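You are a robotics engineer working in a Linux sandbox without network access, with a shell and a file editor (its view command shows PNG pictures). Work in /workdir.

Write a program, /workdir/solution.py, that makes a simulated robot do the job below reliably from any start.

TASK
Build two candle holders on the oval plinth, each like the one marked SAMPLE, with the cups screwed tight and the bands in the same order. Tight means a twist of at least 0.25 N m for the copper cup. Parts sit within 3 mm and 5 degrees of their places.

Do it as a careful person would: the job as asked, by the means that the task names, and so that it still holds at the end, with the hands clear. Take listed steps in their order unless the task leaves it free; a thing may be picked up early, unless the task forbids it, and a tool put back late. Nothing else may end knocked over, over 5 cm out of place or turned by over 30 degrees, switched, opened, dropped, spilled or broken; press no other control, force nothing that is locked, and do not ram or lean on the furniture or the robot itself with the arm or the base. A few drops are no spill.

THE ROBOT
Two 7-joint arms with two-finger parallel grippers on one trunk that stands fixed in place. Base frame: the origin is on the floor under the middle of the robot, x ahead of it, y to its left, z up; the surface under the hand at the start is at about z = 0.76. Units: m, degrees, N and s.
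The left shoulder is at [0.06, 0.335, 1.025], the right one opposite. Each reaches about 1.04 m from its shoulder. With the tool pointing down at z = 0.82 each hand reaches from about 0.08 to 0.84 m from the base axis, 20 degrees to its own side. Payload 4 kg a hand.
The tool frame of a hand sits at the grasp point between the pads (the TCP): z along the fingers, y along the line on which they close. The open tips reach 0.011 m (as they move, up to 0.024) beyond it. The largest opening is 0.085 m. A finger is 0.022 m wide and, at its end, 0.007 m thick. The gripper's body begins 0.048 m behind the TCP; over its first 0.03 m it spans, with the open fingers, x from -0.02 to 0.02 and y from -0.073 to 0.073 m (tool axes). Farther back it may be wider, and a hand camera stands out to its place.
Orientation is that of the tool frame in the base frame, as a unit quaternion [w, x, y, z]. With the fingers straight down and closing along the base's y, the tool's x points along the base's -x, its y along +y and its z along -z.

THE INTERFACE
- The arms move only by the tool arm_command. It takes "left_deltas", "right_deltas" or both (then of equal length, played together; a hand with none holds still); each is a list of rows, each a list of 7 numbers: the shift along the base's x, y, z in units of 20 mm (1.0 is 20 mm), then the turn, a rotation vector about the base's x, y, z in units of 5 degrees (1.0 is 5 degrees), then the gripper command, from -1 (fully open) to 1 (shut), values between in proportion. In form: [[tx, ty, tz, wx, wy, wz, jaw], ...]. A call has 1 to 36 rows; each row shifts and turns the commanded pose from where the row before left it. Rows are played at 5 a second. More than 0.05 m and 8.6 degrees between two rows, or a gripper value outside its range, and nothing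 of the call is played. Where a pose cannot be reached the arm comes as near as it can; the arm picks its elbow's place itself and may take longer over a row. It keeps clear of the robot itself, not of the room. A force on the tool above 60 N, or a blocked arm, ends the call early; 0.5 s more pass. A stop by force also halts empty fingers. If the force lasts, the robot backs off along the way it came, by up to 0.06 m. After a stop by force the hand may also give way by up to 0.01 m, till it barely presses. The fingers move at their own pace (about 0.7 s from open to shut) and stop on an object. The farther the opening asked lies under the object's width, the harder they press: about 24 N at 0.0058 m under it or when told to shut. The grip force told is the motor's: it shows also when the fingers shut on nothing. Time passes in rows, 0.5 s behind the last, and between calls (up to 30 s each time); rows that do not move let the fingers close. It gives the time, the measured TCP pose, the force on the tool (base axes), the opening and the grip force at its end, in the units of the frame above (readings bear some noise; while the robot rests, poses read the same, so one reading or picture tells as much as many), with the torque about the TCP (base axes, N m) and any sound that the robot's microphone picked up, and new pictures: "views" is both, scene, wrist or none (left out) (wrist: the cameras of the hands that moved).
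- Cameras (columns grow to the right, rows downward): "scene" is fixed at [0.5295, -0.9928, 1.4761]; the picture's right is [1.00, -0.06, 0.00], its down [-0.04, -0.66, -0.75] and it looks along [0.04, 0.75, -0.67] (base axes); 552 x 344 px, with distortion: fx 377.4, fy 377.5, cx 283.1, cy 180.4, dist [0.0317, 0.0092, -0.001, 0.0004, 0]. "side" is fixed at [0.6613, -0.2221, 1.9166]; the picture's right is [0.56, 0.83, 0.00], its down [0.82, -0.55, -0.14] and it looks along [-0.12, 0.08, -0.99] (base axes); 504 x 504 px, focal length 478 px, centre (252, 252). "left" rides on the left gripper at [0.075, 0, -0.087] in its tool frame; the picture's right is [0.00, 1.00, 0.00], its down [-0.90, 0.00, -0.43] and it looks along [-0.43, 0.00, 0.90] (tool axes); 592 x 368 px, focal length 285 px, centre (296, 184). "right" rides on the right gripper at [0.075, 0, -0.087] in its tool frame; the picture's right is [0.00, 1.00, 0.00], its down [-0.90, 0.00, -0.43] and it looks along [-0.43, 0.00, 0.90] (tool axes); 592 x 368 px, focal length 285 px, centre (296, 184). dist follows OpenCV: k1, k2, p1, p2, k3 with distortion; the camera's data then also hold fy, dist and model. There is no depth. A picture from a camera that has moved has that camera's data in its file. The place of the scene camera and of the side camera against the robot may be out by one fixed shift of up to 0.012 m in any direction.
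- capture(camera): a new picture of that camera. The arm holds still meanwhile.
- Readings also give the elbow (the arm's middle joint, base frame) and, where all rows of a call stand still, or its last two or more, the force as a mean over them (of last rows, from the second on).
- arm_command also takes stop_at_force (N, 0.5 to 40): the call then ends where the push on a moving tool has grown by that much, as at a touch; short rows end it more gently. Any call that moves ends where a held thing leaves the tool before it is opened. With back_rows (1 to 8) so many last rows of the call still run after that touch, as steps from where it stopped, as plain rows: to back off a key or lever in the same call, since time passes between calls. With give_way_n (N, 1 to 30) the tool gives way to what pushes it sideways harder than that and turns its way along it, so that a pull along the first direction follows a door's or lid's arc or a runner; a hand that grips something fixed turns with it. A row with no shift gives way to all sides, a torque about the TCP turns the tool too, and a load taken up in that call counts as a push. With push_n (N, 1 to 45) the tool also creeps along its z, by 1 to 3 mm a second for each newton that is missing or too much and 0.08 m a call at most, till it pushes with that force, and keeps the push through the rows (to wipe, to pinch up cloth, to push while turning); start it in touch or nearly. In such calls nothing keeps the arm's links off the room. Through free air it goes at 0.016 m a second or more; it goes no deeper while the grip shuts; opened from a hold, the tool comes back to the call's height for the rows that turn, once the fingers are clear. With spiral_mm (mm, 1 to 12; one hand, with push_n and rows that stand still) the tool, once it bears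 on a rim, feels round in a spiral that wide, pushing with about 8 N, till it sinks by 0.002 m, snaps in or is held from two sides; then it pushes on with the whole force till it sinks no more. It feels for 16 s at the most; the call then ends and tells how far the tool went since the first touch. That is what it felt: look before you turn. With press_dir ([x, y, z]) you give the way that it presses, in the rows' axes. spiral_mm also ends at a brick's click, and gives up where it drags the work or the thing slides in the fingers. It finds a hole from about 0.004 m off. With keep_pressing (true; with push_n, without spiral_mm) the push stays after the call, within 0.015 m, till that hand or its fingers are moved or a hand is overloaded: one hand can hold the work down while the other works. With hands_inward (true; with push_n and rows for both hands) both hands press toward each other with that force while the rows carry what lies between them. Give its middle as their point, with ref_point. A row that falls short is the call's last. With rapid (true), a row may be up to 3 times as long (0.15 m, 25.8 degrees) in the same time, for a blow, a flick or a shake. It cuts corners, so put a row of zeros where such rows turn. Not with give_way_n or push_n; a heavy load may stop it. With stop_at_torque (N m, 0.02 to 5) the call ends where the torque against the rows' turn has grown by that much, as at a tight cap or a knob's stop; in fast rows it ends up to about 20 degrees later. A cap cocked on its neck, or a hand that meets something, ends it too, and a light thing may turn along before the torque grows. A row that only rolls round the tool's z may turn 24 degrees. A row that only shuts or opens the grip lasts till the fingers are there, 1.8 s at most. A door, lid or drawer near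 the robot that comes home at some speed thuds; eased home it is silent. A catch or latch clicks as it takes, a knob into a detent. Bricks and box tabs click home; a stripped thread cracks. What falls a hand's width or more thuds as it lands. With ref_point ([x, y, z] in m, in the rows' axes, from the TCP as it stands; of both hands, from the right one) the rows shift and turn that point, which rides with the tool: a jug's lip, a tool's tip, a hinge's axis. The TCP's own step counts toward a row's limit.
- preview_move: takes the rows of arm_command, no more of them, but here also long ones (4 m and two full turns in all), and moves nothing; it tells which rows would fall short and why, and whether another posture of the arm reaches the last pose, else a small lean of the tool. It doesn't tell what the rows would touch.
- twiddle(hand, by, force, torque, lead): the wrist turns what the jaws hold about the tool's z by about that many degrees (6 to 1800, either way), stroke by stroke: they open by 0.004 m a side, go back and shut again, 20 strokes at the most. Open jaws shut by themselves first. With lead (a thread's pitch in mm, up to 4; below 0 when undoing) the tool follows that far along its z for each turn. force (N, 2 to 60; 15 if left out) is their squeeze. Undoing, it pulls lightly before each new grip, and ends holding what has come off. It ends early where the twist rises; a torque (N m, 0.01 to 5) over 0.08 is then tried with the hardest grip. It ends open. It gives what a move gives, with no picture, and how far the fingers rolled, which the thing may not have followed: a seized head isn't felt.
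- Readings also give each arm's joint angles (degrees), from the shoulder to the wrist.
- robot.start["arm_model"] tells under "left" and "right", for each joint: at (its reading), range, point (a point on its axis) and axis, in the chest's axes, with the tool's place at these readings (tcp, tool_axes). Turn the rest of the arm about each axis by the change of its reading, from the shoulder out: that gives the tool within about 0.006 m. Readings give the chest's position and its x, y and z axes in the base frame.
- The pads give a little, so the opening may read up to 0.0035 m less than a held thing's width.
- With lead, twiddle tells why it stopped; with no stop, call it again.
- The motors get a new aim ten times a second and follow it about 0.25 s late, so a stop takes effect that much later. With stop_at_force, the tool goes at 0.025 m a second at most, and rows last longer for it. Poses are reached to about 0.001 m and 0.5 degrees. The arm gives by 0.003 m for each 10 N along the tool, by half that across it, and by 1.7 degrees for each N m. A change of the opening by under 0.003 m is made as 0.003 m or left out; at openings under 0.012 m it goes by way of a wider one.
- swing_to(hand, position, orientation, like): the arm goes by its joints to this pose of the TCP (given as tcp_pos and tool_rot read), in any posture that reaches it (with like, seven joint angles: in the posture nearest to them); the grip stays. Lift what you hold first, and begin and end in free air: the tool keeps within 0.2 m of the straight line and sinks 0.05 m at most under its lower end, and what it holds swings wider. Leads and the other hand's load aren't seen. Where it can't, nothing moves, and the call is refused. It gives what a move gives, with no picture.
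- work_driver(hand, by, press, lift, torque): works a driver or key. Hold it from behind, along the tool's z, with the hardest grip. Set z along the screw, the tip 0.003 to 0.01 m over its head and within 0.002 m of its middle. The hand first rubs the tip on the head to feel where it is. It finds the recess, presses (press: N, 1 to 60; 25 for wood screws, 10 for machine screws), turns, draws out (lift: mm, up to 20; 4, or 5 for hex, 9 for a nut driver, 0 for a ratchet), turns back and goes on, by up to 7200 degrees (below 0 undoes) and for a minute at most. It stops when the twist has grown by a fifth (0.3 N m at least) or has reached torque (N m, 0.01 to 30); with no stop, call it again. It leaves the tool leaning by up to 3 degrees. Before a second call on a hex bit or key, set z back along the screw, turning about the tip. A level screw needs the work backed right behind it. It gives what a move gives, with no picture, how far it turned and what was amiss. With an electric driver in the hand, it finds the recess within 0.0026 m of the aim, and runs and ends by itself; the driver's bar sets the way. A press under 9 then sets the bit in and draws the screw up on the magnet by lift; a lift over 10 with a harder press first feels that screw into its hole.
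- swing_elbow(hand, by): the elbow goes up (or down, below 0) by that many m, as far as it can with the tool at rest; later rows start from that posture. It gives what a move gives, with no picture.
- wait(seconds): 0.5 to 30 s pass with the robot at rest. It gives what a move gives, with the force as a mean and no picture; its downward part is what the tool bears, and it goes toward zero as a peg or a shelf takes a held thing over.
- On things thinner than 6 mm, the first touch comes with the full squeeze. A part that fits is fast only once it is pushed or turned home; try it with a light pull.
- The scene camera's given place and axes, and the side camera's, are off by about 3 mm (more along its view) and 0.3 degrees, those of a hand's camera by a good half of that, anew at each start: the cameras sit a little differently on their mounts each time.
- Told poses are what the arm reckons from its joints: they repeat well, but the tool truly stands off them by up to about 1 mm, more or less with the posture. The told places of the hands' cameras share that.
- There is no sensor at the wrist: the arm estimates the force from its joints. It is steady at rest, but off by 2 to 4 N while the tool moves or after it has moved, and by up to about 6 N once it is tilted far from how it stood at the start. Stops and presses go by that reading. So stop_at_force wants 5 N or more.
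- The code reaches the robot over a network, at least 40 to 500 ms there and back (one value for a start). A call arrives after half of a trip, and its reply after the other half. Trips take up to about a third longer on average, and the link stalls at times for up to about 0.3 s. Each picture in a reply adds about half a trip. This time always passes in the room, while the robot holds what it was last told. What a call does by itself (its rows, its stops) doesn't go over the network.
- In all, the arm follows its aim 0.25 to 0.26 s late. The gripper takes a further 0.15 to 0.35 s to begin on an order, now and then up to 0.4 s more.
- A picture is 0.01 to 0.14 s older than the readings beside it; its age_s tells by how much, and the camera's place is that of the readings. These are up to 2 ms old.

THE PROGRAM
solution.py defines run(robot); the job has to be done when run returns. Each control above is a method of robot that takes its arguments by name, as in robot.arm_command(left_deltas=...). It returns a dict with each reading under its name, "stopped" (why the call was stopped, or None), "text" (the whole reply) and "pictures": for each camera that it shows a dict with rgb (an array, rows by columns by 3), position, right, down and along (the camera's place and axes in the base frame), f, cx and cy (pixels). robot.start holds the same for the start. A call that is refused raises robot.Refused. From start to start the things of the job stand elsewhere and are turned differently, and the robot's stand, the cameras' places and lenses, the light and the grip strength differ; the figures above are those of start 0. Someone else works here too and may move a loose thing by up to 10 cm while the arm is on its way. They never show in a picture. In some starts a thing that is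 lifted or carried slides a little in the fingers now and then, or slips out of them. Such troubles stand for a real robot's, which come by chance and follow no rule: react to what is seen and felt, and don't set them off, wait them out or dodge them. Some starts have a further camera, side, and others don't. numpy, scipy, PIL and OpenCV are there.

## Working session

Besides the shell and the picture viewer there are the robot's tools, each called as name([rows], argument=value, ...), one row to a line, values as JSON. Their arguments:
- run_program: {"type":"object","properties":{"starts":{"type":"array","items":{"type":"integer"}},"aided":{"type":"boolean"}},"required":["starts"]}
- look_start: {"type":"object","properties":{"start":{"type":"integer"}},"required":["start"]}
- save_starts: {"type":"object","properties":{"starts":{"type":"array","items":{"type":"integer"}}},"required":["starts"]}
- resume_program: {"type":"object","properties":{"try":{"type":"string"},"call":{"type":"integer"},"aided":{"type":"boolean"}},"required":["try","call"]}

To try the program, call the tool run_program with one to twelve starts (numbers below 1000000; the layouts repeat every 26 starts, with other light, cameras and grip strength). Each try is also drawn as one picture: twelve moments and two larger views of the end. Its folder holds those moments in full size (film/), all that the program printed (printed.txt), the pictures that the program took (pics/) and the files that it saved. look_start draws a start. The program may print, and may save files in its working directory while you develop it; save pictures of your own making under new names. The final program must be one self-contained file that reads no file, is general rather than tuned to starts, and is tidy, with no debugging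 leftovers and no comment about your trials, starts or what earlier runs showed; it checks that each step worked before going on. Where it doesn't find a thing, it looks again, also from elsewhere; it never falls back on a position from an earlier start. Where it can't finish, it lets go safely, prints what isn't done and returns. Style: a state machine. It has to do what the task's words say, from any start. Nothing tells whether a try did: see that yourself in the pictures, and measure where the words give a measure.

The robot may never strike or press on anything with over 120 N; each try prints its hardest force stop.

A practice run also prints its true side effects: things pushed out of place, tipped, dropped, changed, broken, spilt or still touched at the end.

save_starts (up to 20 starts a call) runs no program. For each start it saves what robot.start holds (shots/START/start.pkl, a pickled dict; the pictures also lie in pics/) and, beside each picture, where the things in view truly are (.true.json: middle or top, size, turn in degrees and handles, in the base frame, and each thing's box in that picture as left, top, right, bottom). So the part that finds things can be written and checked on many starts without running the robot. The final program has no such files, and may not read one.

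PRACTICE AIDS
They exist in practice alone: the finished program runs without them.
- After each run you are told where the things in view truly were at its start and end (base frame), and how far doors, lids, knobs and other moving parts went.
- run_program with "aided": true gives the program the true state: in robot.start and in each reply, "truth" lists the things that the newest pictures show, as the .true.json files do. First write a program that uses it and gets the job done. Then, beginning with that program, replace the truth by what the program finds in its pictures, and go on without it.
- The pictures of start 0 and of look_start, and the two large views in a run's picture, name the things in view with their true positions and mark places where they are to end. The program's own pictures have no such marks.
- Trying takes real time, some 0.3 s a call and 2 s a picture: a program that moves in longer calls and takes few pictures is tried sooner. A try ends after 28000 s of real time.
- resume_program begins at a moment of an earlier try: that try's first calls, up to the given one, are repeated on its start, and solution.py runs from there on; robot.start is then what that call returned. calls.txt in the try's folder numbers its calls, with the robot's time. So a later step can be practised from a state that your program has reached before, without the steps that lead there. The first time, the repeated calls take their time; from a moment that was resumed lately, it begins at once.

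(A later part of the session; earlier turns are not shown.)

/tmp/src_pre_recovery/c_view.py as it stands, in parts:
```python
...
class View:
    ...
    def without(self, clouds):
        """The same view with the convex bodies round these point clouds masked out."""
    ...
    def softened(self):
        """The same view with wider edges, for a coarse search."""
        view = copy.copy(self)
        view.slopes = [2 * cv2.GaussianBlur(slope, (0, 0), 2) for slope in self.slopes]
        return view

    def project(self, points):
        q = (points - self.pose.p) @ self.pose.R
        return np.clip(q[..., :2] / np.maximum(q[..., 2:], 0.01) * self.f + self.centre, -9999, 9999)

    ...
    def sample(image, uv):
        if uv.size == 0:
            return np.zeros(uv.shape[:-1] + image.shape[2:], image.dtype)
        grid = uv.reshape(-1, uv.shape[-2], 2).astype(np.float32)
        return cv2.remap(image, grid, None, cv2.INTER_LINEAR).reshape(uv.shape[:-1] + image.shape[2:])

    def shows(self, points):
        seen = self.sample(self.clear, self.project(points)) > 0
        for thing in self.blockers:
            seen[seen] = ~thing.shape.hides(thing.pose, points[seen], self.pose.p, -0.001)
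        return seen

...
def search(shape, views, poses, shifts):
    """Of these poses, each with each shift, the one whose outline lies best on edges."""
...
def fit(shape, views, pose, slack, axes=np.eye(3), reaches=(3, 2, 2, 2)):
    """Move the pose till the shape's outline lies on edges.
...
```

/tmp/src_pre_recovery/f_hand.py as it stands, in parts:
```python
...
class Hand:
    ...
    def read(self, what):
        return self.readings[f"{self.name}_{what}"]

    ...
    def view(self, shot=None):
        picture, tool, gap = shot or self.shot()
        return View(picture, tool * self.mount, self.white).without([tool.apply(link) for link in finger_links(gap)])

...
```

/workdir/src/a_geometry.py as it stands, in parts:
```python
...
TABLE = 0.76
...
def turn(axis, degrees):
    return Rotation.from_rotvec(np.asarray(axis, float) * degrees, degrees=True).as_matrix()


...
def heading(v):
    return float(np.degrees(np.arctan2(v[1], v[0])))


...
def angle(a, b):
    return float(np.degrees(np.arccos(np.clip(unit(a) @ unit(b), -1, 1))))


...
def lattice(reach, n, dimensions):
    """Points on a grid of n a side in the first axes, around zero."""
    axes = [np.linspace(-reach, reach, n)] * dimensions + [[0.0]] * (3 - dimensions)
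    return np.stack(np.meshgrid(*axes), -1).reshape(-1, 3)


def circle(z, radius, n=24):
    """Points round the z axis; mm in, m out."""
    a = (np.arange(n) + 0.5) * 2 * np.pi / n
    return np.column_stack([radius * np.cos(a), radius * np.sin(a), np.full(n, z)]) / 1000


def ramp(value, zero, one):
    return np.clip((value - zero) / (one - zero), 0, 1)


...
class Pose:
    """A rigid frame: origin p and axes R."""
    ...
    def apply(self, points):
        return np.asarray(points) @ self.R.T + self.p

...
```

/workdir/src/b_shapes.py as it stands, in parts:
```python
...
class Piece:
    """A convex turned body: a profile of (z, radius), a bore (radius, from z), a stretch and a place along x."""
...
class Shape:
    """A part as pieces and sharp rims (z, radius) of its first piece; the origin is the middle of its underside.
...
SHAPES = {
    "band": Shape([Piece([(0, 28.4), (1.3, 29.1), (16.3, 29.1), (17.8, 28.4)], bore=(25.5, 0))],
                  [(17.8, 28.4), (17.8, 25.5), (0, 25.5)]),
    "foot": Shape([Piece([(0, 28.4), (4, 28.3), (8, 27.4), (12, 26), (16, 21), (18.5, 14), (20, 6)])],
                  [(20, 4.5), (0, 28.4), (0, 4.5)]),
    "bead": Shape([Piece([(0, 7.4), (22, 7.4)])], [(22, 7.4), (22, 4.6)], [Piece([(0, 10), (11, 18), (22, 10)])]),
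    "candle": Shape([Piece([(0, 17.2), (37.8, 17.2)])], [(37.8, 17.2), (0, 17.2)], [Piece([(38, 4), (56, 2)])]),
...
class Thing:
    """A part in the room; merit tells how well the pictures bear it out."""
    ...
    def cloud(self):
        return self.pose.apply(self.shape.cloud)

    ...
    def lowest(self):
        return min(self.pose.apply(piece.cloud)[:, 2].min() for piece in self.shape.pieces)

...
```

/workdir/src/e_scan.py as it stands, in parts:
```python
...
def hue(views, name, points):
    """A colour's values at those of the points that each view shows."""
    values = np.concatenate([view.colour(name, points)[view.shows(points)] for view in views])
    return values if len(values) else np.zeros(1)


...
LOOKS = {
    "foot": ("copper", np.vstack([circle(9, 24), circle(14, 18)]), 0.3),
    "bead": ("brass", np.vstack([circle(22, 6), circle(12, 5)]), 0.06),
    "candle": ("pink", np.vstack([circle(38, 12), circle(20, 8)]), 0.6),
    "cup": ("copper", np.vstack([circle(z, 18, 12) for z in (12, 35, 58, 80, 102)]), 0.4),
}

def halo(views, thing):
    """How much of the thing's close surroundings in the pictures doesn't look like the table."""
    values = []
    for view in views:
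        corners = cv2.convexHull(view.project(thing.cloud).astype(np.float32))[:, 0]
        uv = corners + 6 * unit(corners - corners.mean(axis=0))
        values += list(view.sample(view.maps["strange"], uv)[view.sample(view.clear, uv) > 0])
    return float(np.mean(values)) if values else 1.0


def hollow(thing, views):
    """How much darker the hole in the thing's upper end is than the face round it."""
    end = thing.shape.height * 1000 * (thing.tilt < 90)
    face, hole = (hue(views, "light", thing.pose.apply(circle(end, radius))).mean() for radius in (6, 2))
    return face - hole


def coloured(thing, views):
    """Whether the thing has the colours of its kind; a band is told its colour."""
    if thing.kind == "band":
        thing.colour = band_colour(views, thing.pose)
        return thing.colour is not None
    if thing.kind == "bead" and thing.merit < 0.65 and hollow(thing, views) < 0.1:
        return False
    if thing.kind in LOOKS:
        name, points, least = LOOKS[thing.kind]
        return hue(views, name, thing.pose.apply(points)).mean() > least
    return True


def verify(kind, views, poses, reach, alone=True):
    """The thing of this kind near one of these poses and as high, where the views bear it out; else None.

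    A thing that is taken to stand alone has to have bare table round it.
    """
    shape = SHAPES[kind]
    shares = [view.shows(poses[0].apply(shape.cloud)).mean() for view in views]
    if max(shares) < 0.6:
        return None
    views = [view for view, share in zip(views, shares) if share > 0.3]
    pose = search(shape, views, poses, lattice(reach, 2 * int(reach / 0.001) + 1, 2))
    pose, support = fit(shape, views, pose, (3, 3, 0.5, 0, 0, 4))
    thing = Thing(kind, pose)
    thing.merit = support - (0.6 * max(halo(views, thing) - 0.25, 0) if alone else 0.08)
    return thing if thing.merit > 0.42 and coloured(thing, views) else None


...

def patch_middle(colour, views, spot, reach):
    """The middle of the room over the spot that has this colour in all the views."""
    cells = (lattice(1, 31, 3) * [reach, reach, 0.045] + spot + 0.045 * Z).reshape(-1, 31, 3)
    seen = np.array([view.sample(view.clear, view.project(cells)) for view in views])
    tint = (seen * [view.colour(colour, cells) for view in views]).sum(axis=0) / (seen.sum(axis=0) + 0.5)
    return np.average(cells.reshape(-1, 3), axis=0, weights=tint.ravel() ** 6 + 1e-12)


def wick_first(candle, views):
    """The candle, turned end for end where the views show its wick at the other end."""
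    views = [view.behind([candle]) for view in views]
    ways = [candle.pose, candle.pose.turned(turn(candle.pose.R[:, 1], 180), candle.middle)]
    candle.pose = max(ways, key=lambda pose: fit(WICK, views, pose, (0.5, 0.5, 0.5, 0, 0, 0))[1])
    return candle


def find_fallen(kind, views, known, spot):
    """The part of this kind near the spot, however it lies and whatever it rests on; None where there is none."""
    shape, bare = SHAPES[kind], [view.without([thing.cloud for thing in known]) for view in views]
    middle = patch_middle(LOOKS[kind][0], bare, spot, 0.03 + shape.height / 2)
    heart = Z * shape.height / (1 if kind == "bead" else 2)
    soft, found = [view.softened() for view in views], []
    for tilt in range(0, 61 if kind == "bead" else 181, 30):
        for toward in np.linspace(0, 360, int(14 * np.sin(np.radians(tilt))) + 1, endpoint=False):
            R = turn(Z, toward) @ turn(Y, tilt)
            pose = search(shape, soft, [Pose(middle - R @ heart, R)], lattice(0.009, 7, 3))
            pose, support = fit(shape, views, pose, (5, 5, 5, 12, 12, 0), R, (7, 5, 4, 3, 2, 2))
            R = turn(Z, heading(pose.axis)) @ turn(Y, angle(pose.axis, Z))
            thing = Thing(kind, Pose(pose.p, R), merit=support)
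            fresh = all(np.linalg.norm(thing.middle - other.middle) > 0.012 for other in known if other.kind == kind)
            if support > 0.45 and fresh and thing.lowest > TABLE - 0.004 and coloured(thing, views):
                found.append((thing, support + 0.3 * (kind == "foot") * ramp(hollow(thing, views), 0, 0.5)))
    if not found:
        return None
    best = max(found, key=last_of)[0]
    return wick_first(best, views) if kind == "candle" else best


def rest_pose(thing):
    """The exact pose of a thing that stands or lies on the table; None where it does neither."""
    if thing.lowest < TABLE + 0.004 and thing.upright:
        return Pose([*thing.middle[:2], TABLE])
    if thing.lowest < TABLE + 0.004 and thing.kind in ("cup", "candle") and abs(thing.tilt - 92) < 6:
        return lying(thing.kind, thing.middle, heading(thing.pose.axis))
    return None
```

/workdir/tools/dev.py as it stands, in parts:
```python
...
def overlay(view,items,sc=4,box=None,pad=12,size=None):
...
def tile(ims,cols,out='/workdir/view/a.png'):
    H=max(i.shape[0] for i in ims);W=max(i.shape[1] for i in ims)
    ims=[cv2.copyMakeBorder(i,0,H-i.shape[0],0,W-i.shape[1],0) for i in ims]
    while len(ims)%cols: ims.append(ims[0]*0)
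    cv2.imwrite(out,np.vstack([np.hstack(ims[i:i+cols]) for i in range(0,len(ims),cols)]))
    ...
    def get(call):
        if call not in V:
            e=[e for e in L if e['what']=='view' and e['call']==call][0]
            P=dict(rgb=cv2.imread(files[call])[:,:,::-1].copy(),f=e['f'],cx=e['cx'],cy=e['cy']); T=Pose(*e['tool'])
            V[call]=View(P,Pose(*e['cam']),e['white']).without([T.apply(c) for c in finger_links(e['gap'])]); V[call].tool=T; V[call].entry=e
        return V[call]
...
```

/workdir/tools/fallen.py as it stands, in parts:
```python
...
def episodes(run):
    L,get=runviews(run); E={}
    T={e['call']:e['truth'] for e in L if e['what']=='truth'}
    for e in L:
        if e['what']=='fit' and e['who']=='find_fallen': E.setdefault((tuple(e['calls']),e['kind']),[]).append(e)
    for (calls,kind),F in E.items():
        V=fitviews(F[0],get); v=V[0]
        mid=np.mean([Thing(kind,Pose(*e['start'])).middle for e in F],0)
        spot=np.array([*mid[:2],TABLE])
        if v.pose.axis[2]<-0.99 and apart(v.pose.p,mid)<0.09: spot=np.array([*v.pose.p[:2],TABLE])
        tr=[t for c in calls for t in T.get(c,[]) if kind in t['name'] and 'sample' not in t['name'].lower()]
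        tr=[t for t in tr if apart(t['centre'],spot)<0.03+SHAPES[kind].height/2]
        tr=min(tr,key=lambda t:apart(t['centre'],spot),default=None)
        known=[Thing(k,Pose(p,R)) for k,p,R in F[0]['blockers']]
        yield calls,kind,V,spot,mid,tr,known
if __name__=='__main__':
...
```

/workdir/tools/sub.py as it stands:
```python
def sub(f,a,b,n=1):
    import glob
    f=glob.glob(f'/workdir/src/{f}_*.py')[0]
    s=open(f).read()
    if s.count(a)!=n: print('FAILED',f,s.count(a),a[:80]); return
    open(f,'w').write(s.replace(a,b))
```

```bash
cd /workdir && cat > /tmp/v3.py <<'EOF'
__name__='x'; exec(open('/workdir/tools/fallen.py').read())
ims=[]
CR=Shape([Piece([(0,10),(3.5,14.3),(8,17.3),(14,17.3),(18.5,14.3),(22,10)])],[])
for run,call in [('025_start92',253),('025_start52',398),('025_start95',314)]:
    for calls,kind,V,spot,mid,tr,known in [e for e in episodes(run) if e[0][0]==call]:
        print(tr)
        c=np.array(tr['centre']); best=None
        for yaw in range(0,180,15):
            R=turn(Z,yaw)@turn(Y,90 if tr['tilt']==90 else 0); p=search(SHAPES['bead'],V,[Pose(c-R[:,2]*0.011,R)],lattice(0.003,7,3))
            p,s=fit(SHAPES['bead'],V,p,(2,2,2,5,5,5))
            if not best or s>best[1]: best=p,s
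            if tr['tilt']!=90: break
        print(best[1],Thing('bead',best[0]).middle,fit(CR,V,best[0],(0.1,)*6)[1])
        for v in V[:3]: ims.append(overlay(v,[(SHAPES['bead'],best[0]),(CR,best[0])],size=230,pad=8))
tile(ims,6)
EOF
python3 /tmp/v3.py
```

```text
{'name': 'crystal bead', 'centre': [0.505, 0.163, 0.777], 'size': [0.036, 0.034, 0.022], 'yaw': -36.0, 'tilt': 90, 'foot_top_z': [0.76, 0.794]}
0.8219499093969327 [0.5051 0.163  0.7768] 0.6281832297061377
{'name': 'crystal bead', 'centre': [0.546, -0.062, 0.771], 'size': [0.036, 0.034, 0.022], 'yaw': -116.0, 'tilt': 0, 'foot_top_z': [0.76, 0.782]}
0.8394898872620454 [ 0.5454 -0.0633  0.7702] 0.5145230994210882
{'name': 'crystal bead', 'centre': [0.663, -0.228, 0.771], 'size': [0.036, 0.034, 0.022], 'yaw': 33.0, 'tilt': 180, 'foot_top_z': [0.76, 0.782]}
0.7585565168845867 [ 0.6632 -0.2288  0.7701] 0.4465695403366593
```

View /workdir/view/a.png

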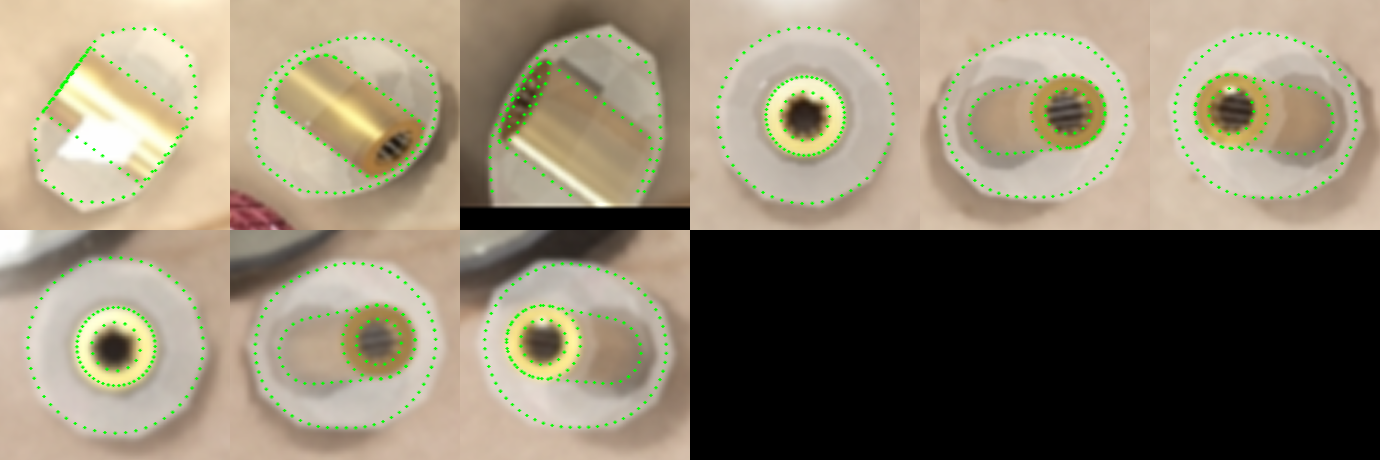

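```bash
cd /workdir && cat > /tmp/ed.py <<'EOF'
exec(open('/workdir/tools/sub.py').read())
sub('b','[Piece([(0, 10), (11, 18), (22, 10)])]','[Piece([(0, 10), (6, 17.2), (16, 17.2), (22, 10)])]')
s=open('/workdir/src/e_scan.py').read()
i=s.index('def patch_middle('); j=s.index('def wick_first(')
s=s[:i]+'''def patch_middle(colour, views, spot, reach):
    """The middle of the patch of room, about this large and near the spot, that has this colour in all the views."""
    cells = (lattice(1, 35, 3) * [reach + 0.03, reach + 0.03, 0.045] + spot + 0.045 * Z).reshape(-1, 35, 3)
    seen = np.array([view.sample(view.clear, view.project(cells)) for view in views])
    tint = (seen * [view.colour(colour, cells) for view in views]).sum(axis=0) / (seen.sum(axis=0) + 0.5)
    cells, middle = cells.reshape(-1, 3), spot + 0.025 * Z
    for _ in range(5):
        nearness = np.exp(-(np.linalg.norm(cells - middle, axis=1) / (reach + 0.01)) ** 4)
        middle = np.average(cells, axis=0, weights=nearness * tint.ravel() ** 6 + 1e-12)
    return middle


'''+s[j:]
i=s.index('def find_fallen('); j=s.index('def rest_pose(')
s=s[:i]+'''def guess_fallen(kind, views, middle):
    """Poses of a part near this middle: standing on the table or the plinth, and tilted every way."""
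    shape, soft = SHAPES[kind], [view.softened() for view in views]
    for height in (0, 0.016):
        yield search(shape, views, [Pose([*middle[:2], TABLE + height])], lattice(0.018, 37, 2))
    for tilt in range(0, 91 if kind == "bead" else 181, 30):
        for toward in np.linspace(0, 360, int(14 * np.sin(np.radians(tilt))) + 1, endpoint=False):
            R = turn(Z, toward) @ turn(Y, tilt)
            pose = search(shape, soft, [Pose(middle - R[:, 2] * shape.height / 2, R)], lattice(0.012, 9, 3))
            yield search(shape, views, [pose], lattice(0.002, 5, 3))


def find_fallen(kind, views, known, spot):
    """The part of this kind near the spot, however it lies and whatever it rests on; None where there is none."""
    shape, colour, found = SHAPES[kind], LOOKS[kind][0], []
    bare = [view.without([thing.cloud for thing in known]) for view in views]
    for pose in guess_fallen(kind, views, patch_middle(colour, bare, spot, max(shape.radius, shape.height / 2))):
        pose, support = fit(shape, views, pose, (5, 5, 5, 12, 12, 0), pose.R, (4, 4, 3, 3, 2, 2))
        thing = Thing(kind, Pose(pose.p, turn(Z, heading(pose.axis)) @ turn(Y, angle(pose.axis, Z))), merit=support)
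        in_sight = sum(view.shows(thing.cloud).mean() > 0.6 for view in views) > 1
        new = all(np.linalg.norm(thing.middle - other.middle) > 0.02 for other in known if other.kind == kind)
        if support > 0.5 and in_sight and new and -0.004 < thing.lowest - TABLE < 0.03 and coloured(thing, views):
            holed = ramp(hollow(thing, views), 0, 0.5) if kind == "foot" else 0
            found.append((thing, support + 0.3 * holed - halo(views, thing, colour)))
    best, score = max(found, key=last_of, default=(None, 0))
    if score < 0.3:
        return None
    return wick_first(best, views) if kind == "candle" else best


'''+s[j:]
open('/workdir/src/e_scan.py','w').write(s)
sub('e','''def halo(views, thing):
    """How much of the thing's close surroundings in the pictures doesn't look like the table."""''','''def halo(views, thing, colour):
    """How much of the thing's close surroundings in the pictures has this colour."""''')
sub('e','view.maps["strange"], uv)','view.maps[colour], uv)')
sub('e','halo(views, thing) - 0.25','halo(views, thing, "strange") - 0.25')
sub('e','''    if thing.kind == "bead" and thing.merit < 0.65 and hollow(thing, views) < 0.1:
        return False
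''','''    if thing.kind == "bead" and thing.tilt < 45:
        tinted = hue(views, "brass", thing.pose.apply(circle(11, 14))).mean() > 0.3
        if tinted or thing.merit < 0.65 and hollow(thing, views) < 0.1:
            return False
''')
sub('b','''        return min(self.pose.apply(piece.cloud)[:, 2].min() for piece in self.shape.pieces)''','''        return self.cloud[:, 2].min()''')
s=open('/workdir/tools/fallen.py').read()
s=s.replace("""        yield calls""","""        allt={t['name']+str(np.round(t['centre'],2)):t for c in calls for t in T.get(c,[])}
        for t in allt.values():
            k=[k for k in ('foot','bead','band','candle') if k in t['name']]
            if k and t['tilt'] in (0,180) and not (tr and t['centre']==tr['centre']):
                known.append(Thing(k[0],Pose([*t['centre'][:2],t['foot_top_z'][0]])))
        yield calls""")
open('/workdir/tools/fallen.py','w').write(s)
EOF
python3 /tmp/ed.py; time (python3 tools/fallen.py 025_start52 025_start96 > /tmp/f0.txt 2>&1 & python3 tools/fallen.py 025_start92 025_start95 > /tmp/f1.txt 2>&1; wait); cat /tmp/f0.txt /tmp/f1.txt | sed 's/025_start//' | grep -v "truth None got None"; cat /tmp/f0.txt /tmp/f1.txt | grep -c "truth None got None"
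```

```text
52 39 foot 5 truth ([0.613, -0.088, 0.781], 25) got ([0.612, -0.089, 0.78], 24, 0.73) 
52 77 foot 5 truth ([0.604, -0.077, 0.778], 18) got ([0.604, -0.077, 0.779], 24, 0.6) 
52 108 foot 4 truth ([0.602, -0.076, 0.77], 0) got ([0.601, -0.077, 0.769], 3, 0.73) 
52 144 foot 3 truth ([0.605, -0.125, 0.782], 27) got ([0.604, -0.126, 0.78], 28, 0.67) 
52 181 foot 5 truth ([0.617, -0.084, 0.781], 26) got ([0.616, -0.085, 0.781], 24, 0.72) 
52 247 bead 4 truth ([0.545, -0.063, 0.771], 0) got ([0.544, -0.064, 0.77], 1, 0.78) 
52 269 bead 4 truth ([0.545, -0.063, 0.771], 0) got ([0.544, -0.064, 0.77], 1, 0.82) 
52 314 bead 4 truth ([0.546, -0.062, 0.771], 0) got ([0.545, -0.063, 0.77], 0, 0.84) 
52 345 bead 4 truth ([0.546, -0.062, 0.771], 0) got ([0.545, -0.063, 0.771], 1, 0.75) 
52 398 bead 4 truth ([0.546, -0.062, 0.771], 0) got ([0.545, -0.063, 0.77], 1, 0.83) 
52 409 bead 3 truth ([0.632, -0.159, 0.787], 0) got ([0.63, -0.16, 0.787], 2, 0.79) 
96 40 foot 5 truth ([0.664, -0.027, 0.786], 0) got ([0.664, -0.026, 0.786], 3, 0.74) 
96 79 foot 4 truth ([0.578, 0.041, 0.77], 180) got ([0.578, 0.041, 0.769], 179, 0.73) 
96 100 foot 3 truth ([0.574, 0.099, 0.77], 180) got ([0.574, 0.099, 0.77], 179, 0.78) 
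92 41 foot 4 truth ([0.541, -0.008, 0.78], 23) got ([0.542, -0.009, 0.779], 27, 0.63) 
92 79 foot 4 truth ([0.536, 0.033, 0.77], 0) got ([0.535, 0.032, 0.77], 1, 0.78) 
92 105 foot 4 truth ([0.582, -0.042, 0.786], 0) got ([0.584, -0.042, 0.786], 3, 0.66) 
92 152 foot 4 truth ([0.545, -0.016, 0.78], 140) got ([0.547, -0.016, 0.78], 142, 0.58) 
92 170 foot 4 truth ([0.483, 0.056, 0.77], 0) got ([0.483, 0.056, 0.77], 1, 0.83) 
92 226 bead 4 truth ([0.499, -0.052, 0.771], 180) got ([0.501, -0.053, 0.771], 1, 0.69) 
92 253 bead 3 truth ([0.505, 0.163, 0.777], 90) got ([0.505, 0.163, 0.777], 91, 0.82) 
92 291 bead 3 truth ([0.505, 0.163, 0.777], 90) got ([0.505, 0.163, 0.777], 92, 0.81) 
95 39 foot 3 truth ([0.561, -0.528, 0.77], 0) got ([0.561, -0.529, 0.769], 4, 0.71) 
95 58 foot 4 truth None got ([0.596, -0.007, 0.771], 180, 0.83) PHANTOM
95 74 foot 5 truth ([0.669, 0.0, 0.77], 0) got ([0.669, -0.001, 0.771], 1, 0.74) 
95 108 foot 4 truth ([0.664, -0.176, 0.781], 24) got ([0.664, -0.177, 0.781], 27, 0.59) 
95 156 foot 5 truth ([0.625, -0.079, 0.77], 0) got ([0.626, -0.08, 0.77], 0, 0.63) 
95 188 foot 5 truth ([0.667, -0.137, 0.782], 29) got ([0.668, -0.137, 0.782], 28, 0.65) 
95 235 foot 5 truth ([0.66, -0.12, 0.78], 23) got ([0.66, -0.12, 0.78], 24, 0.64) 
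95 314 bead 4 truth ([0.663, -0.228, 0.771], 180) got ([0.663, -0.229, 0.77], 2, 0.76) 
95 345 bead 5 truth ([0.636, -0.086, 0.771], 180) got ([0.637, -0.087, 0.771], 4, 0.66) 
26
real	2m23.554s
user	4m20.989s
sys	0m8.837s
```

```bash
cd /workdir && for r in 92 95 96; do echo $r; grep -v "fit find_fallen" runs/025_start$r/trace.txt | awk '/move .* foot.*tilt -?1[0-9][0-9] /{f=1} /== examine/{f=0} f' | sed 's/T \[.*gap/gap/' | cut -c1-190 | grep -v preview; done
```

```text
92
  move left foot [ 0.5404 -0.0158  0.7874] -> [0.4942 0.0298 0.7845] tilt 120 rolls -50 45 cost 4.34 None cpu 2.2
== pick ('foot', -1)
   #158 t=612 l n=36 {'views': 'wrist'} p [0.5401, 0.0038, 0.8547] F [1.7, 0.5, 0.9] gap 0.0713 q [10, 54, -19, 67, -15, 68, -30]  
   fit pick foot p [ 0.5387 -0.0163  0.7873] moved [ 0.3  0.5 -0.1] tilt 140.0 sup 0.78
   #159 t=614 l n=1  p [0.5341, 0.0065, 0.8547] F [3.1, 0.6, 1.2] gap 0.0713 q [10, 52, -19, 72, -17, 64, -32]  
   #160 t=615 l n=1  p [0.534, 0.0067, 0.8545] F [2.9, -0.3, 1.0] gap 0.0713 q [10, 52, -19, 72, -17, 64, -31]  
   #161 t=618 l n=14 {'stop_at_force': 7} p [0.5427, -0.0125, 0.7926] F [2.0, 0.7, 2.4] gap 0.0713 q [12, 59, -18, 70, -16, 59, -31]  
   #162 t=620 l n=1  p [0.5429, -0.0124, 0.7933] F [2.7, -1.6, 1.4] gap 0.0569 q [12, 59, -18, 69, -16, 60, -31]  
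== set_down ('foot', -1)
   #163 t=625 l n=20 {'views': 'wrist'} p [0.4934, 0.0358, 0.8051] F [7.7, 0.8, -0.3] gap 0.0569 q [-34, 79, -62, 116, 20, 1, 72]  
   fit see_hold foot p [0.4944 0.03   0.7988] moved [ 0.1 -0.1 -0.3] tilt 60.2 sup 0.78
   fit see_hold foot p [0.4945 0.0293 0.7968] moved [ 0.1 -0.4 -1.7] tilt 60.1 sup 0.82
   fit see_hold foot p [0.4945 0.0294 0.7969] moved [ 0.  -0.4 -1.6] tilt 60.2 sup 0.82
   #164 t=626 l n=1  p [0.4934, 0.0358, 0.805] F [5.7, -1.2, 0.3] gap 0.0569 q [-35, 79, -62, 116, 20, 0, 72]  
   #165 t=627 l n=1  p [0.4926, 0.0349, 0.805] F [4.0, -0.5, -0.8] gap 0.0569 q [-34, 78, -61, 117, 20, -1, 72]  
   #166 t=630 l n=9 {'stop_at_force': 7} p [0.4945, 0.036, 0.7908] F [3.0, 1.0, 4.4] gap 0.0569 q [-34, 81, -61, 116, 22, 0, 73]  row 9 (left hand): the force on the tool changed by as much 
   #167 t=631 l n=2 {'stop_at_force': 7} p [0.4941, 0.036, 0.7907] F [4.5, 2.3, 8.8] gap 0.0569 q [-35, 81, -61, 116, 22, -1, 73]  
   #168 t=633 l n=1  p [0.4937, 0.0361, 0.7907] F [3.5, 0.2, 3.2] gap 0.0709 q [-35, 82, -61, 116, 22, -1, 73]  
95
  move right foot [ 0.5635 -0.5304  0.7812] -> [0.6012 0.0209 0.8166] tilt -120 rolls 38 -120 cost 5.01 None cpu 1.7
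== pick ('foot', 1)
   #43 t=194 r n=10 {'views': 'wrist'} p [0.5577, -0.5308, 0.8364] F [2.2, -1.5, 0.7] gap 0.0713 q [-68, 48, -49, 111, 37, 13, 19]  
   fit pick foot p [ 0.5619 -0.5293  0.7813] moved [0.4 0.2 0.1] tilt 152.9 sup 0.58
   #44 t=195 r n=1  p [0.5574, -0.5317, 0.8363] F [1.4, -0.4, 0.8] gap 0.0713 q [-68, 48, -49, 110, 36, 14, 19]  
   #45 t=196 r n=1  p [0.5562, -0.5302, 0.8361] F [2.6, -0.2, 2.0] gap 0.0713 q [-68, 48, -48, 111, 36, 14, 19]  
   #46 t=199 r n=10 {'stop_at_force': 7} p [0.5574, -0.5304, 0.7862] F [2.0, -1.1, 1.4] gap 0.0713 q [-63, 51, -40, 112, 39, 5, 18]  
   #47 t=201 r n=1  p [0.5573, -0.5304, 0.7863] F [2.0, -0.8, 1.1] gap 0.0559 q [-63, 51, -40, 112, 39, 5, 18]  
== set_down ('foot', 1)
   #48 t=209 r n=36 {'views': 'wrist'} p [0.6007, 0.0156, 0.8355] F [0.2, 0.2, 0.8] gap 0.0559 q [-15, 70, -46, 80, -28, 40, -69]  
   fit see_hold foot p [0.5999 0.0208 0.8312] moved [-0.4 -0.   0.1] tilt 59.9 sup 0.27
   fit see_hold foot p [0.5997 0.0322 0.8296] moved [-0.   2.   0.9] tilt 60.1 sup 0.61
   fit see_hold foot p [0.5996 0.0335 0.8301] moved [-0.2  3.2  1.3] tilt 68.9 sup 0.69
   #49 t=210 r n=2  p [0.6031, 0.0011, 0.8358] F [0.8, 1.0, 0.5] gap 0.0559 q [-20, 78, -50, 78, -29, 44, -62]  
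   #50 t=211 r n=1  p [0.6019, 0.0028, 0.8357] F [-0.1, 0.2, -0.5] gap 0.0559 q [-20, 78, -51, 79, -29, 42, -62]  
   #51 t=213 r n=10 {'stop_at_force': 7} p [0.6012, 0.0032, 0.8281] F [0.2, 0.8, 0.5] gap 0.0559 q [-20, 78, -50, 79, -29, 42, -61]  row 7 (right hand): the force on the tool changed by as m
   #52 t=215 r n=7 {'stop_at_force': 7} p [0.6038, 0.0019, 0.8155] F [0.9, 0.2, 0.4] gap 0.0559 q [-20, 80, -50, 77, -29, 44, -60]  
   #53 t=217 r n=1  p [0.6037, 0.002, 0.8158] F [0.7, 0.0, 1.3] gap 0.0713 q [-20, 80, -50, 77, -29, 44, -60]  
  move left foot [ 0.5964 -0.0071  0.7805] -> [0.6762 0.0059 0.8539] tilt -140 rolls 52 150 cost 4.96 None cpu 1.9
== pick ('foot', 1)
   #63 t=260 l n=18 {'views': 'wrist'} p [0.5964, -0.0017, 0.8344] F [0.7, 1.0, 1.2] gap 0.0713 q [-17, 68, -64, 86, 35, 33, 44]  
   fit pick foot p [ 0.5967 -0.0066  0.7807] moved [ 0.3 -0.5  0.2] tilt 179.6 sup 0.83
   #64 t=261 l n=1  p [0.5958, -0.0011, 0.8345] F [0.8, 1.2, 0.4] gap 0.0713 q [-17, 68, -64, 86, 35, 34, 45]  
   #65 t=262 l n=1  p [0.5959, -0.0012, 0.8342] F [2.2, 1.1, 1.9] gap 0.0713 q [-17, 68, -64, 87, 36, 33, 45]  
   #66 t=264 l n=10 {'stop_at_force': 7} p [0.5961, -0.0018, 0.7853] F [-0.6, 0.9, 2.0] gap 0.0713 q [-16, 73, -61, 87, 37, 29, 46]  
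   #67 t=266 l n=1  p [0.596, -0.0018, 0.7852] F [-1.2, 1.0, 2.0] gap 0.0559 q [-16, 73, -61, 87, 37, 29, 46]  
== set_down ('foot', 1)
   #68 t=274 l n=36 {'views': 'wrist'} p [0.6702, 0.0045, 0.8712] F [-0.4, -0.5, 0.4] gap 0.0559 q [89, 90, 74, 105, -22, -15, 111]  
   fit see_hold foot p [0.6772 0.0048 0.8692] moved [ 0.7  0.2 -0.1] tilt 60.1 sup 0.92
   fit see_hold foot p [0.6773 0.0048 0.8693] moved [-0.5  0.1  0.1] tilt 60.0 sup 0.93
   fit see_hold foot p [0.6772 0.0048 0.8688] moved [0.3 0.2 0.3] tilt 56.3 sup 0.95
   #69 t=275 l n=1  p [0.6697, 0.006, 0.8712] F [-1.5, -0.1, 0.0] gap 0.0559 q [89, 91, 74, 105, -23, -15, 111]  
   #70 t=276 l n=1  p [0.6686, 0.0069, 0.8709] F [-1.1, -0.1, -1.0] gap 0.0559 q [89, 90, 74, 106, -22, -16, 111]  
   #71 t=278 l n=10 {'stop_at_force': 7} p [0.6699, 0.0051, 0.8526] F [-2.1, 0.4, -1.2] gap 0.0559 q [89, 93, 74, 104, -23, -15, 110]  
   #72 t=280 l n=1  p [0.6699, 0.005, 0.853] F [-2.0, 0.3, -0.7] gap 0.0713 q [89, 93, 74, 104, -23, -15, 110]  
96
  move right foot [0.5782 0.0405 0.7794] -> [0.5637 0.1028 0.8539] tilt -140 rolls -50 -104 cost 5.19 None cpu 2.0
== pick ('foot', 1)
   #85 t=363 r n=36  p [0.5729, 0.0405, 0.8585] F [-0.3, -3.3, -1.7] gap 0.0712 q [63, 47, 18, 88, 40, 37, -97]  
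   #86 t=364 r n=3 {'views': 'wrist'} p [0.5724, 0.0403, 0.8335] F [-1.4, -2.6, -2.3] gap 0.0712 q [63, 49, 18, 89, 42, 34, -101]  
   fit pick foot p [0.5784 0.0409 0.7798] moved [0.2 0.4 0.3] tilt 179.4 sup 0.78
   #87 t=366 r n=1  p [0.5739, 0.0416, 0.8335] F [-1.1, -0.5, -1.7] gap 0.0712 q [63, 49, 18, 90, 43, 32, -101]  
   #88 t=368 r n=1  p [0.5738, 0.0418, 0.8336] F [-0.5, -0.2, -2.1] gap 0.0712 q [63, 49, 18, 89, 43, 33, -100]  
   #89 t=371 r n=10 {'stop_at_force': 7} p [0.5738, 0.0422, 0.7837] F [-0.2, -3.2, -2.2] gap 0.0712 q [65, 55, 21, 90, 44, 28, -105]  
   #90 t=373 r n=1  p [0.5736, 0.0425, 0.7842] F [0.4, -3.6, -0.7] gap 0.0564 q [65, 55, 21, 90, 44, 28, -106]  
== set_down ('foot', 1)
   #91 t=380 r n=28 {'views': 'wrist'} p [0.5671, 0.0974, 0.8699] F [-1.8, 2.9, -1.1] gap 0.0559 q [-6, 96, -78, 49, 3, 72, -80]  
   fit see_hold foot p [0.5641 0.1035 0.8678] moved [0.3 0.6 0.1] tilt 60.4 sup 0.93
   fit see_hold foot p [0.5641 0.1035 0.8678] moved [ 0.2  0.8 -0.1] tilt 60.3 sup 0.92
   fit see_hold foot p [0.5643 0.1032 0.8683] moved [0.4 0.5 0.3] tilt 65.6 sup 0.94
   #92 t=381 r n=1  p [0.5662, 0.0962, 0.8708] F [-1.9, 3.3, 0.8] gap 0.0559 q [-7, 96, -78, 50, 2, 71, -79]  
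   #93 t=382 r n=1  p [0.5671, 0.0963, 0.8694] F [-1.7, 4.7, 0.6] gap 0.0559 q [-7, 96, -78, 50, 3, 71, -79]  
   #94 t=385 r n=9 {'stop_at_force': 7} p [0.5675, 0.0967, 0.8527] F [-1.3, 2.8, 0.0] gap 0.0559 q [-6, 97, -77, 48, 2, 71, -78]  
   #95 t=387 r n=1  p [0.5675, 0.0967, 0.853] F [-1.6, 2.5, 0.3] gap 0.0707 q [-6, 97, -77, 48, 2, 71, -78]  
  move left foot [0.5742 0.0991 0.7797] -> [0.6387 0.1928 0.8539] tilt -140 rolls -52 104 cost 5.47 None cpu 1.8
== pick ('foot', 1)
   #104 t=428 l n=10 {'views': 'wrist'} p [0.5689, 0.0988, 0.8339] F [-1.9, -0.3, 0.8] gap 0.0712 q [74, 51, 47, 106, 7, 18, -78]  
   fit pick foot p [0.5745 0.0994 0.7801] moved [0.3 0.3 0.4] tilt 178.4 sup 0.72
   #105 t=430 l n=1  p [0.5687, 0.098, 0.8339] F [-2.1, 1.3, 1.1] gap 0.0712 q [73, 50, 47, 106, 7, 18, -78]  
   #106 t=431 l n=1  p [0.5697, 0.0977, 0.8344] F [-0.9, 0.7, 0.5] gap 0.0712 q [74, 51, 47, 105, 7, 19, -79]  
   #107 t=434 l n=11 {'stop_at_force': 7} p [0.5693, 0.0988, 0.7829] F [-0.6, 0.5, 2.3] gap 0.0712 q [73, 58, 46, 106, 5, 14, -81]  
   #108 t=436 l n=1  p [0.5694, 0.0982, 0.7836] F [-0.7, 0.5, 2.9] gap 0.0567 q [73, 57, 46, 106, 5, 14, -81]  
== set_down ('foot', 1)
   #109 t=444 l n=28 {'views': 'wrist'} p [0.6366, 0.1864, 0.8831] F [1.5, 0.8, 2.8] gap 0.0567 q [56, 71, 26, 72, 53, 77, 46]  
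   fit see_hold foot p [0.6395 0.192  0.8812] moved [1.2 0.1 0.7] tilt 59.9 sup 0.94
   fit see_hold foot p [0.6396 0.1922 0.8813] moved [ 1.  -0.3  0.1] tilt 59.8 sup 0.95
   fit see_hold foot p [0.6397 0.1922 0.8812] moved [ 1.  -0.3 -0. ] tilt 58.8 sup 0.95
   #110 t=445 l n=1  p [0.6361, 0.1877, 0.8829] F [1.1, 1.0, 1.8] gap 0.0567 q [56, 71, 26, 72, 53, 77, 46]  
   #111 t=447 l n=1  p [0.6357, 0.1865, 0.8842] F [2.0, 1.7, 2.5] gap 0.0567 q [57, 70, 26, 73, 53, 77, 46]  
   #112 t=451 l n=16 {'stop_at_force': 7} p [0.6357, 0.1873, 0.851] F [0.8, 3.6, 1.5] gap 0.0567 q [56, 74, 26, 71, 52, 76, 44]  
   #113 t=452 l n=1  p [0.6358, 0.1872, 0.8514] F [0.6, 3.3, 2.3] gap 0.0707 q [56, 74, 26, 71, 52, 76, 44]  
  move left foot [ 0.4532 -0.0491  0.797 ] -> [0.5939 0.0284 0.7845] tilt 105 rolls 130 -45 cost 5.25 None cpu 2.2
== pick ('foot', 1)
   #150 t=613 l n=36  p [0.4527, -0.0478, 0.8629] F [0.6, 0.3, 0.7] gap 0.0712 q [18, 58, -45, 63, 24, 80, 118]  
   #151 t=615 l n=1 {'views': 'wrist'} p [0.4527, -0.0479, 0.8634] F [0.7, 0.1, 1.1] gap 0.0712 q [18, 58, -45, 63, 24, 80, 118]  
   fit pick foot p [ 0.4636 -0.0552  0.797 ] moved [ 0.3 -0.   0. ] tilt 87.8 sup 0.37
== survey ('foot', 1)
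   #152 t=617 l n=1  p [0.4527, -0.0479, 0.8633] F [0.7, 0.1, 1.0] gap 0.0853 q [18, 58, -45, 63, 24, 80, 118]  
   #153 t=624 l n=28 {'views': 'wrist'} p [0.4691, 0.0797, 1.0098] F [0.8, 0.2, 0.4] gap 0.0853 q [54, 13, 14, 105, 19, 44, -52]  
   #154 t=628 l n=15 {'views': 'wrist'} p [0.6497, 0.0995, 1.0081] F [-0.6, -1.8, 2.9] gap 0.0853 q [33, 31, 11, 78, 7, 49, -29]  
   #155 t=632 l n=17 {'views': 'wrist'} p [0.6494, 0.3293, 1.0094] F [-0.1, 0.9, 2.1] gap 0.0853 q [3, 23, 5, 90, -3, 41, 3]  
   #156 t=637 l n=15 {'views': 'wrist'} p [0.4703, 0.3504, 1.0095] F [1.9, -1.4, 1.7] gap 0.0853 q [0, 1, 5, 119, -4, 35, 8]  
   #157 t=640 l n=12  p [0.45, 0.5, 1.0604] F [1.7, -2.0, 0.6] gap 0.0853 q [-12, 16, 16, 85, -4, 79, 5]  
   #158 t=642 r n=1  p [0.4483, -0.5005, 1.0605] F [-1.3, -0.2, 0.2] gap 0.0853 q [-31, 16, -9, 85, 2, 79, -1]  
   #159 t=648 r n=26 {'views': 'wrist'} p [0.4704, -0.1199, 1.0089] F [-0.5, -2.7, -1.6] gap 0.0848 q [15, 11, -26, 108, 30, 45, -58]  
   #160 t=652 r n=15 {'views': 'wrist'} p [0.6499, -0.1002, 1.0096] F [-1.6, -1.2, -1.1] gap 0.0848 q [12, 33, -25, 77, 33, 54, -46]  
   #161 t=657 r n=17 {'views': 'wrist'} p [0.6498, -0.33, 1.0097] F [-1.2, -0.3, -2.9] gap 0.0848 q [-20, 27, -31, 89, 22, 44, -17]  
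   #162 t=661 r n=17 {'views': 'wrist'} p [0.6301, -0.5496, 1.0086] F [-0.8, -1.5, -2.1] gap 0.0853 q [-50, 33, -39, 82, 15, 47, 12]  
   #163 t=665 r n=13 {'views': 'wrist'} p [0.4702, -0.5497, 1.0095] F [-0.5, -2.0, -1.5] gap 0.0853 q [-80, 17, -52, 107, 0, 40, 32]  
   #164 t=670 r n=17 {'views': 'wrist'} p [0.4696, -0.3306, 1.0087] F [-0.8, -2.9, -1.3] gap 0.0848 q [-54, 3, -56, 118, 6, 34, -5]  
  parts [('candle', [0.626, -0.399], 0.84, ''), ('foot', [0.553, -0.266], 0.8, ''), ('candle', [0.609, 0.12], 0.8, ''), ('silver band', [0.543, -0.387], 0.78, ''), ('pink band', [0.751, -0.2
  move left foot [ 0.3894 -0.1674  0.8097] -> [0.5943 0.0276 0.7845] tilt 105 rolls -59 -45 cost 3.10 None cpu 2.0
== pick ('foot', 1)
   #177 t=743 l n=36  p [0.3966, -0.083, 0.8743] F [1.1, 0.0, 1.6] gap 0.0712 q [56, 37, 3, 88, 6, 51, -58]  
   #178 t=746 l n=7 {'views': 'wrist'} p [0.3882, -0.1684, 0.8745] F [1.0, 1.0, 2.3] gap 0.0712 q [63, 44, 4, 73, 6, 59, -66]  
   fit pick foot p [ 0.3941 -0.1642  0.8097] moved [-0.4 -0.8 -0. ] tilt 95.9 sup 0.34
== survey ('foot', 1)
   #179 t=748 l n=1  p [0.3882, -0.1683, 0.8747] F [0.9, 1.0, 2.2] gap 0.0853 q [63, 44, 4, 73, 6, 59, -66]  
   #180 t=755 l n=29 {'views': 'wrist'} p [0.5608, 0.1993, 1.039] F [-1.0, 0.1, 1.8] gap 0.0853 q [25, 13, 7, 98, 9, 45, -24]  
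   #181 t=760 l n=17 {'views': 'wrist'} p [0.5592, 0.4206, 1.0393] F [-1.0, 0.8, 2.5] gap 0.0853 q [-7, 12, 9, 101, -13, 44, 23]  
   #182 t=763 l n=11  p [0.4505, 0.4992, 1.0597] F [0.8, -1.8, 1.8] gap 0.0853 q [-10, 16, 18, 85, -5, 80, 6]  
   #183 t=764 r n=1  p [0.4489, -0.5007, 1.0593] F [-1.7, -0.2, -0.8] gap 0.0853 q [-35, 17, -16, 85, 5, 79, -3]  
   #184 t=772 r n=33 {'views': 'wrist'} p [0.5594, 0.0012, 1.0388] F [-1.8, -1.6, -2.6] gap 0.0853 q [26, 29, -26, 78, 35, 62, -61]  
   #185 t=776 r n=17 {'views': 'wrist'} p [0.5596, -0.2196, 1.0401] F [0.5, -0.6, -1.3] gap 0.0853 q [-6, 15, -29, 98, 22, 46, -32]  
   #186 t=781 r n=17 {'views': 'wrist'} p [0.5592, -0.45, 1.0387] F [-0.4, -0.8, -0.8] gap 0.0853 q [-42, 15, -30, 98, 2, 44, 13]  
  parts [('foot', [0.552, -0.265], 0.86, ''), ('candle', [0.626, -0.398], 0.83, ''), ('silver band', [0.543, -0.386], 0.82, ''), ('pink band', [0.751, -0.21], 0.81, ''), ('candle', [0.609, 0
  move right foot [ 0.4542 -0.0484  0.8002] -> [0.5945 0.0285 0.7845] tilt 105 rolls 148 45 cost 5.27 None cpu 2.2
== pick ('foot', 1)
   #193 t=820 r n=30 {'views': 'wrist'} p [0.4546, -0.0479, 0.866] F [-0.4, -1.2, 0.6] gap 0.0707 q [6, 57, -54, 75, 32, 81, 126]  
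   fit pick foot p [ 0.4643 -0.0521  0.8002] moved [ 0.1  0.2 -0. ] tilt 88.1 sup 0.46
== survey ('foot', 1)
   #194 t=828 r n=31  p [0.4484, -0.4995, 1.061] F [-0.6, -1.3, -1.1] gap 0.0707 q [-25, 16, -2, 85, 1, 80, 0]  
   #195 t=829 l n=1  p [0.4507, 0.4989, 1.0597] F [0.0, -1.3, 0.1] gap 0.0853 q [-10, 16, 18, 85, -5, 80, 6]  
   #196 t=836 l n=28 {'views': 'wrist'} p [0.4698, 0.0787, 1.0095] F [0.1, 0.6, 1.8] gap 0.0853 q [39, 13, -4, 104, 26, 46, -58]  
   #197 t=840 l n=15 {'views': 'wrist'} p [0.6498, 0.1, 1.0094] F [0.2, -0.5, 0.9] gap 0.0853 q [24, 30, -4, 78, 18, 50, -36]  
   #198 t=844 l n=17 {'views': 'wrist'} p [0.6504, 0.3302, 1.0097] F [-0.3, -1.4, 1.8] gap 0.0853 q [-7, 24, -10, 89, 6, 42, -4]  
   #199 t=849 l n=15 {'views': 'wrist'} p [0.47, 0.3498, 1.0087] F [0.8, -0.8, 2.1] gap 0.0853 q [-14, 1, -10, 119, -2, 34, 5]  
   #200 t=852 l n=12  p [0.4502, 0.5004, 1.0597] F [1.4, -0.1, 0.9] gap 0.0853 q [-23, 16, 1, 85, 0, 79, 1]  
   #201 t=854 r n=1  p [0.4487, -0.4993, 1.0606] F [-1.0, -0.6, -0.7] gap 0.0848 q [-25, 16, -2, 85, 1, 79, 0]  
   #202 t=860 r n=26 {'views': 'wrist'} p [0.4713, -0.1204, 1.0092] F [-0.8, -1.4, 0.0] gap 0.0848 q [20, 11, -20, 108, 28, 44, -56]  
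   #203 t=864 r n=14 {'views': 'wrist'} p [0.6486, -0.101, 1.0085] F [-1.5, -1.4, -1.7] gap 0.0848 q [15, 32, -20, 78, 29, 52, -44]  
   #204 t=869 r n=17 {'views': 'wrist'} p [0.6496, -0.3294, 1.0096] F [-0.7, -0.4, -0.6] gap 0.0848 q [-17, 26, -26, 89, 18, 43, -15]  
   #205 t=873 r n=17 {'views': 'wrist'} p [0.6306, -0.5505, 1.0095] F [0.5, -1.3, -0.4] gap 0.0848 q [-47, 32, -33, 82, 10, 47, 17]  
   #206 t=877 r n=13 {'views': 'wrist'} p [0.4693, -0.5495, 1.0091] F [0.7, -1.7, -2.3] gap 0.0848 q [-74, 15, -44, 107, -5, 40, 36]  
   #207 t=882 r n=17 {'views': 'wrist'} p [0.4692, -0.3301, 1.0091] F [-0.9, -1.9, -2.1] gap 0.0848 q [-49, 3, -50, 118, 4, 34, -3]  
  parts [('candle', [0.626, -0.398], 0.86, ''), ('foot', [0.552, -0.266], 0.83, ''), ('candle', [0.609, 0.12], 0.8, ''), ('silver band', [0.543, -0.387], 0.78, ''), ('pink band', [0.751, -0.
  move right foot [ 0.3884 -0.1661  0.8151] -> [0.5941 0.0279 0.7845] tilt 105 rolls -29 45 cost 3.40 None cpu 2.0
== pick ('foot', 1)
   #219 t=944 r n=11 {'views': 'wrist'} p [0.3888, -0.1664, 0.8793] F [0.5, -0.1, 0.5] gap 0.0707 q [26, 18, -6, 122, 11, 34, -42]  
   fit pick foot p [ 0.3955 -0.1592  0.8151] moved [ 0.1 -0.1 -0. ] tilt 96.7 sup 0.36
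== stop ('foot', 1)
   #220 t=951 r n=25  p [0.45, -0.5011, 1.0599] F [-1.2, -0.4, -0.1] gap 0.0707 q [-21, 16, 5, 85, -2, 79, 3]  
```

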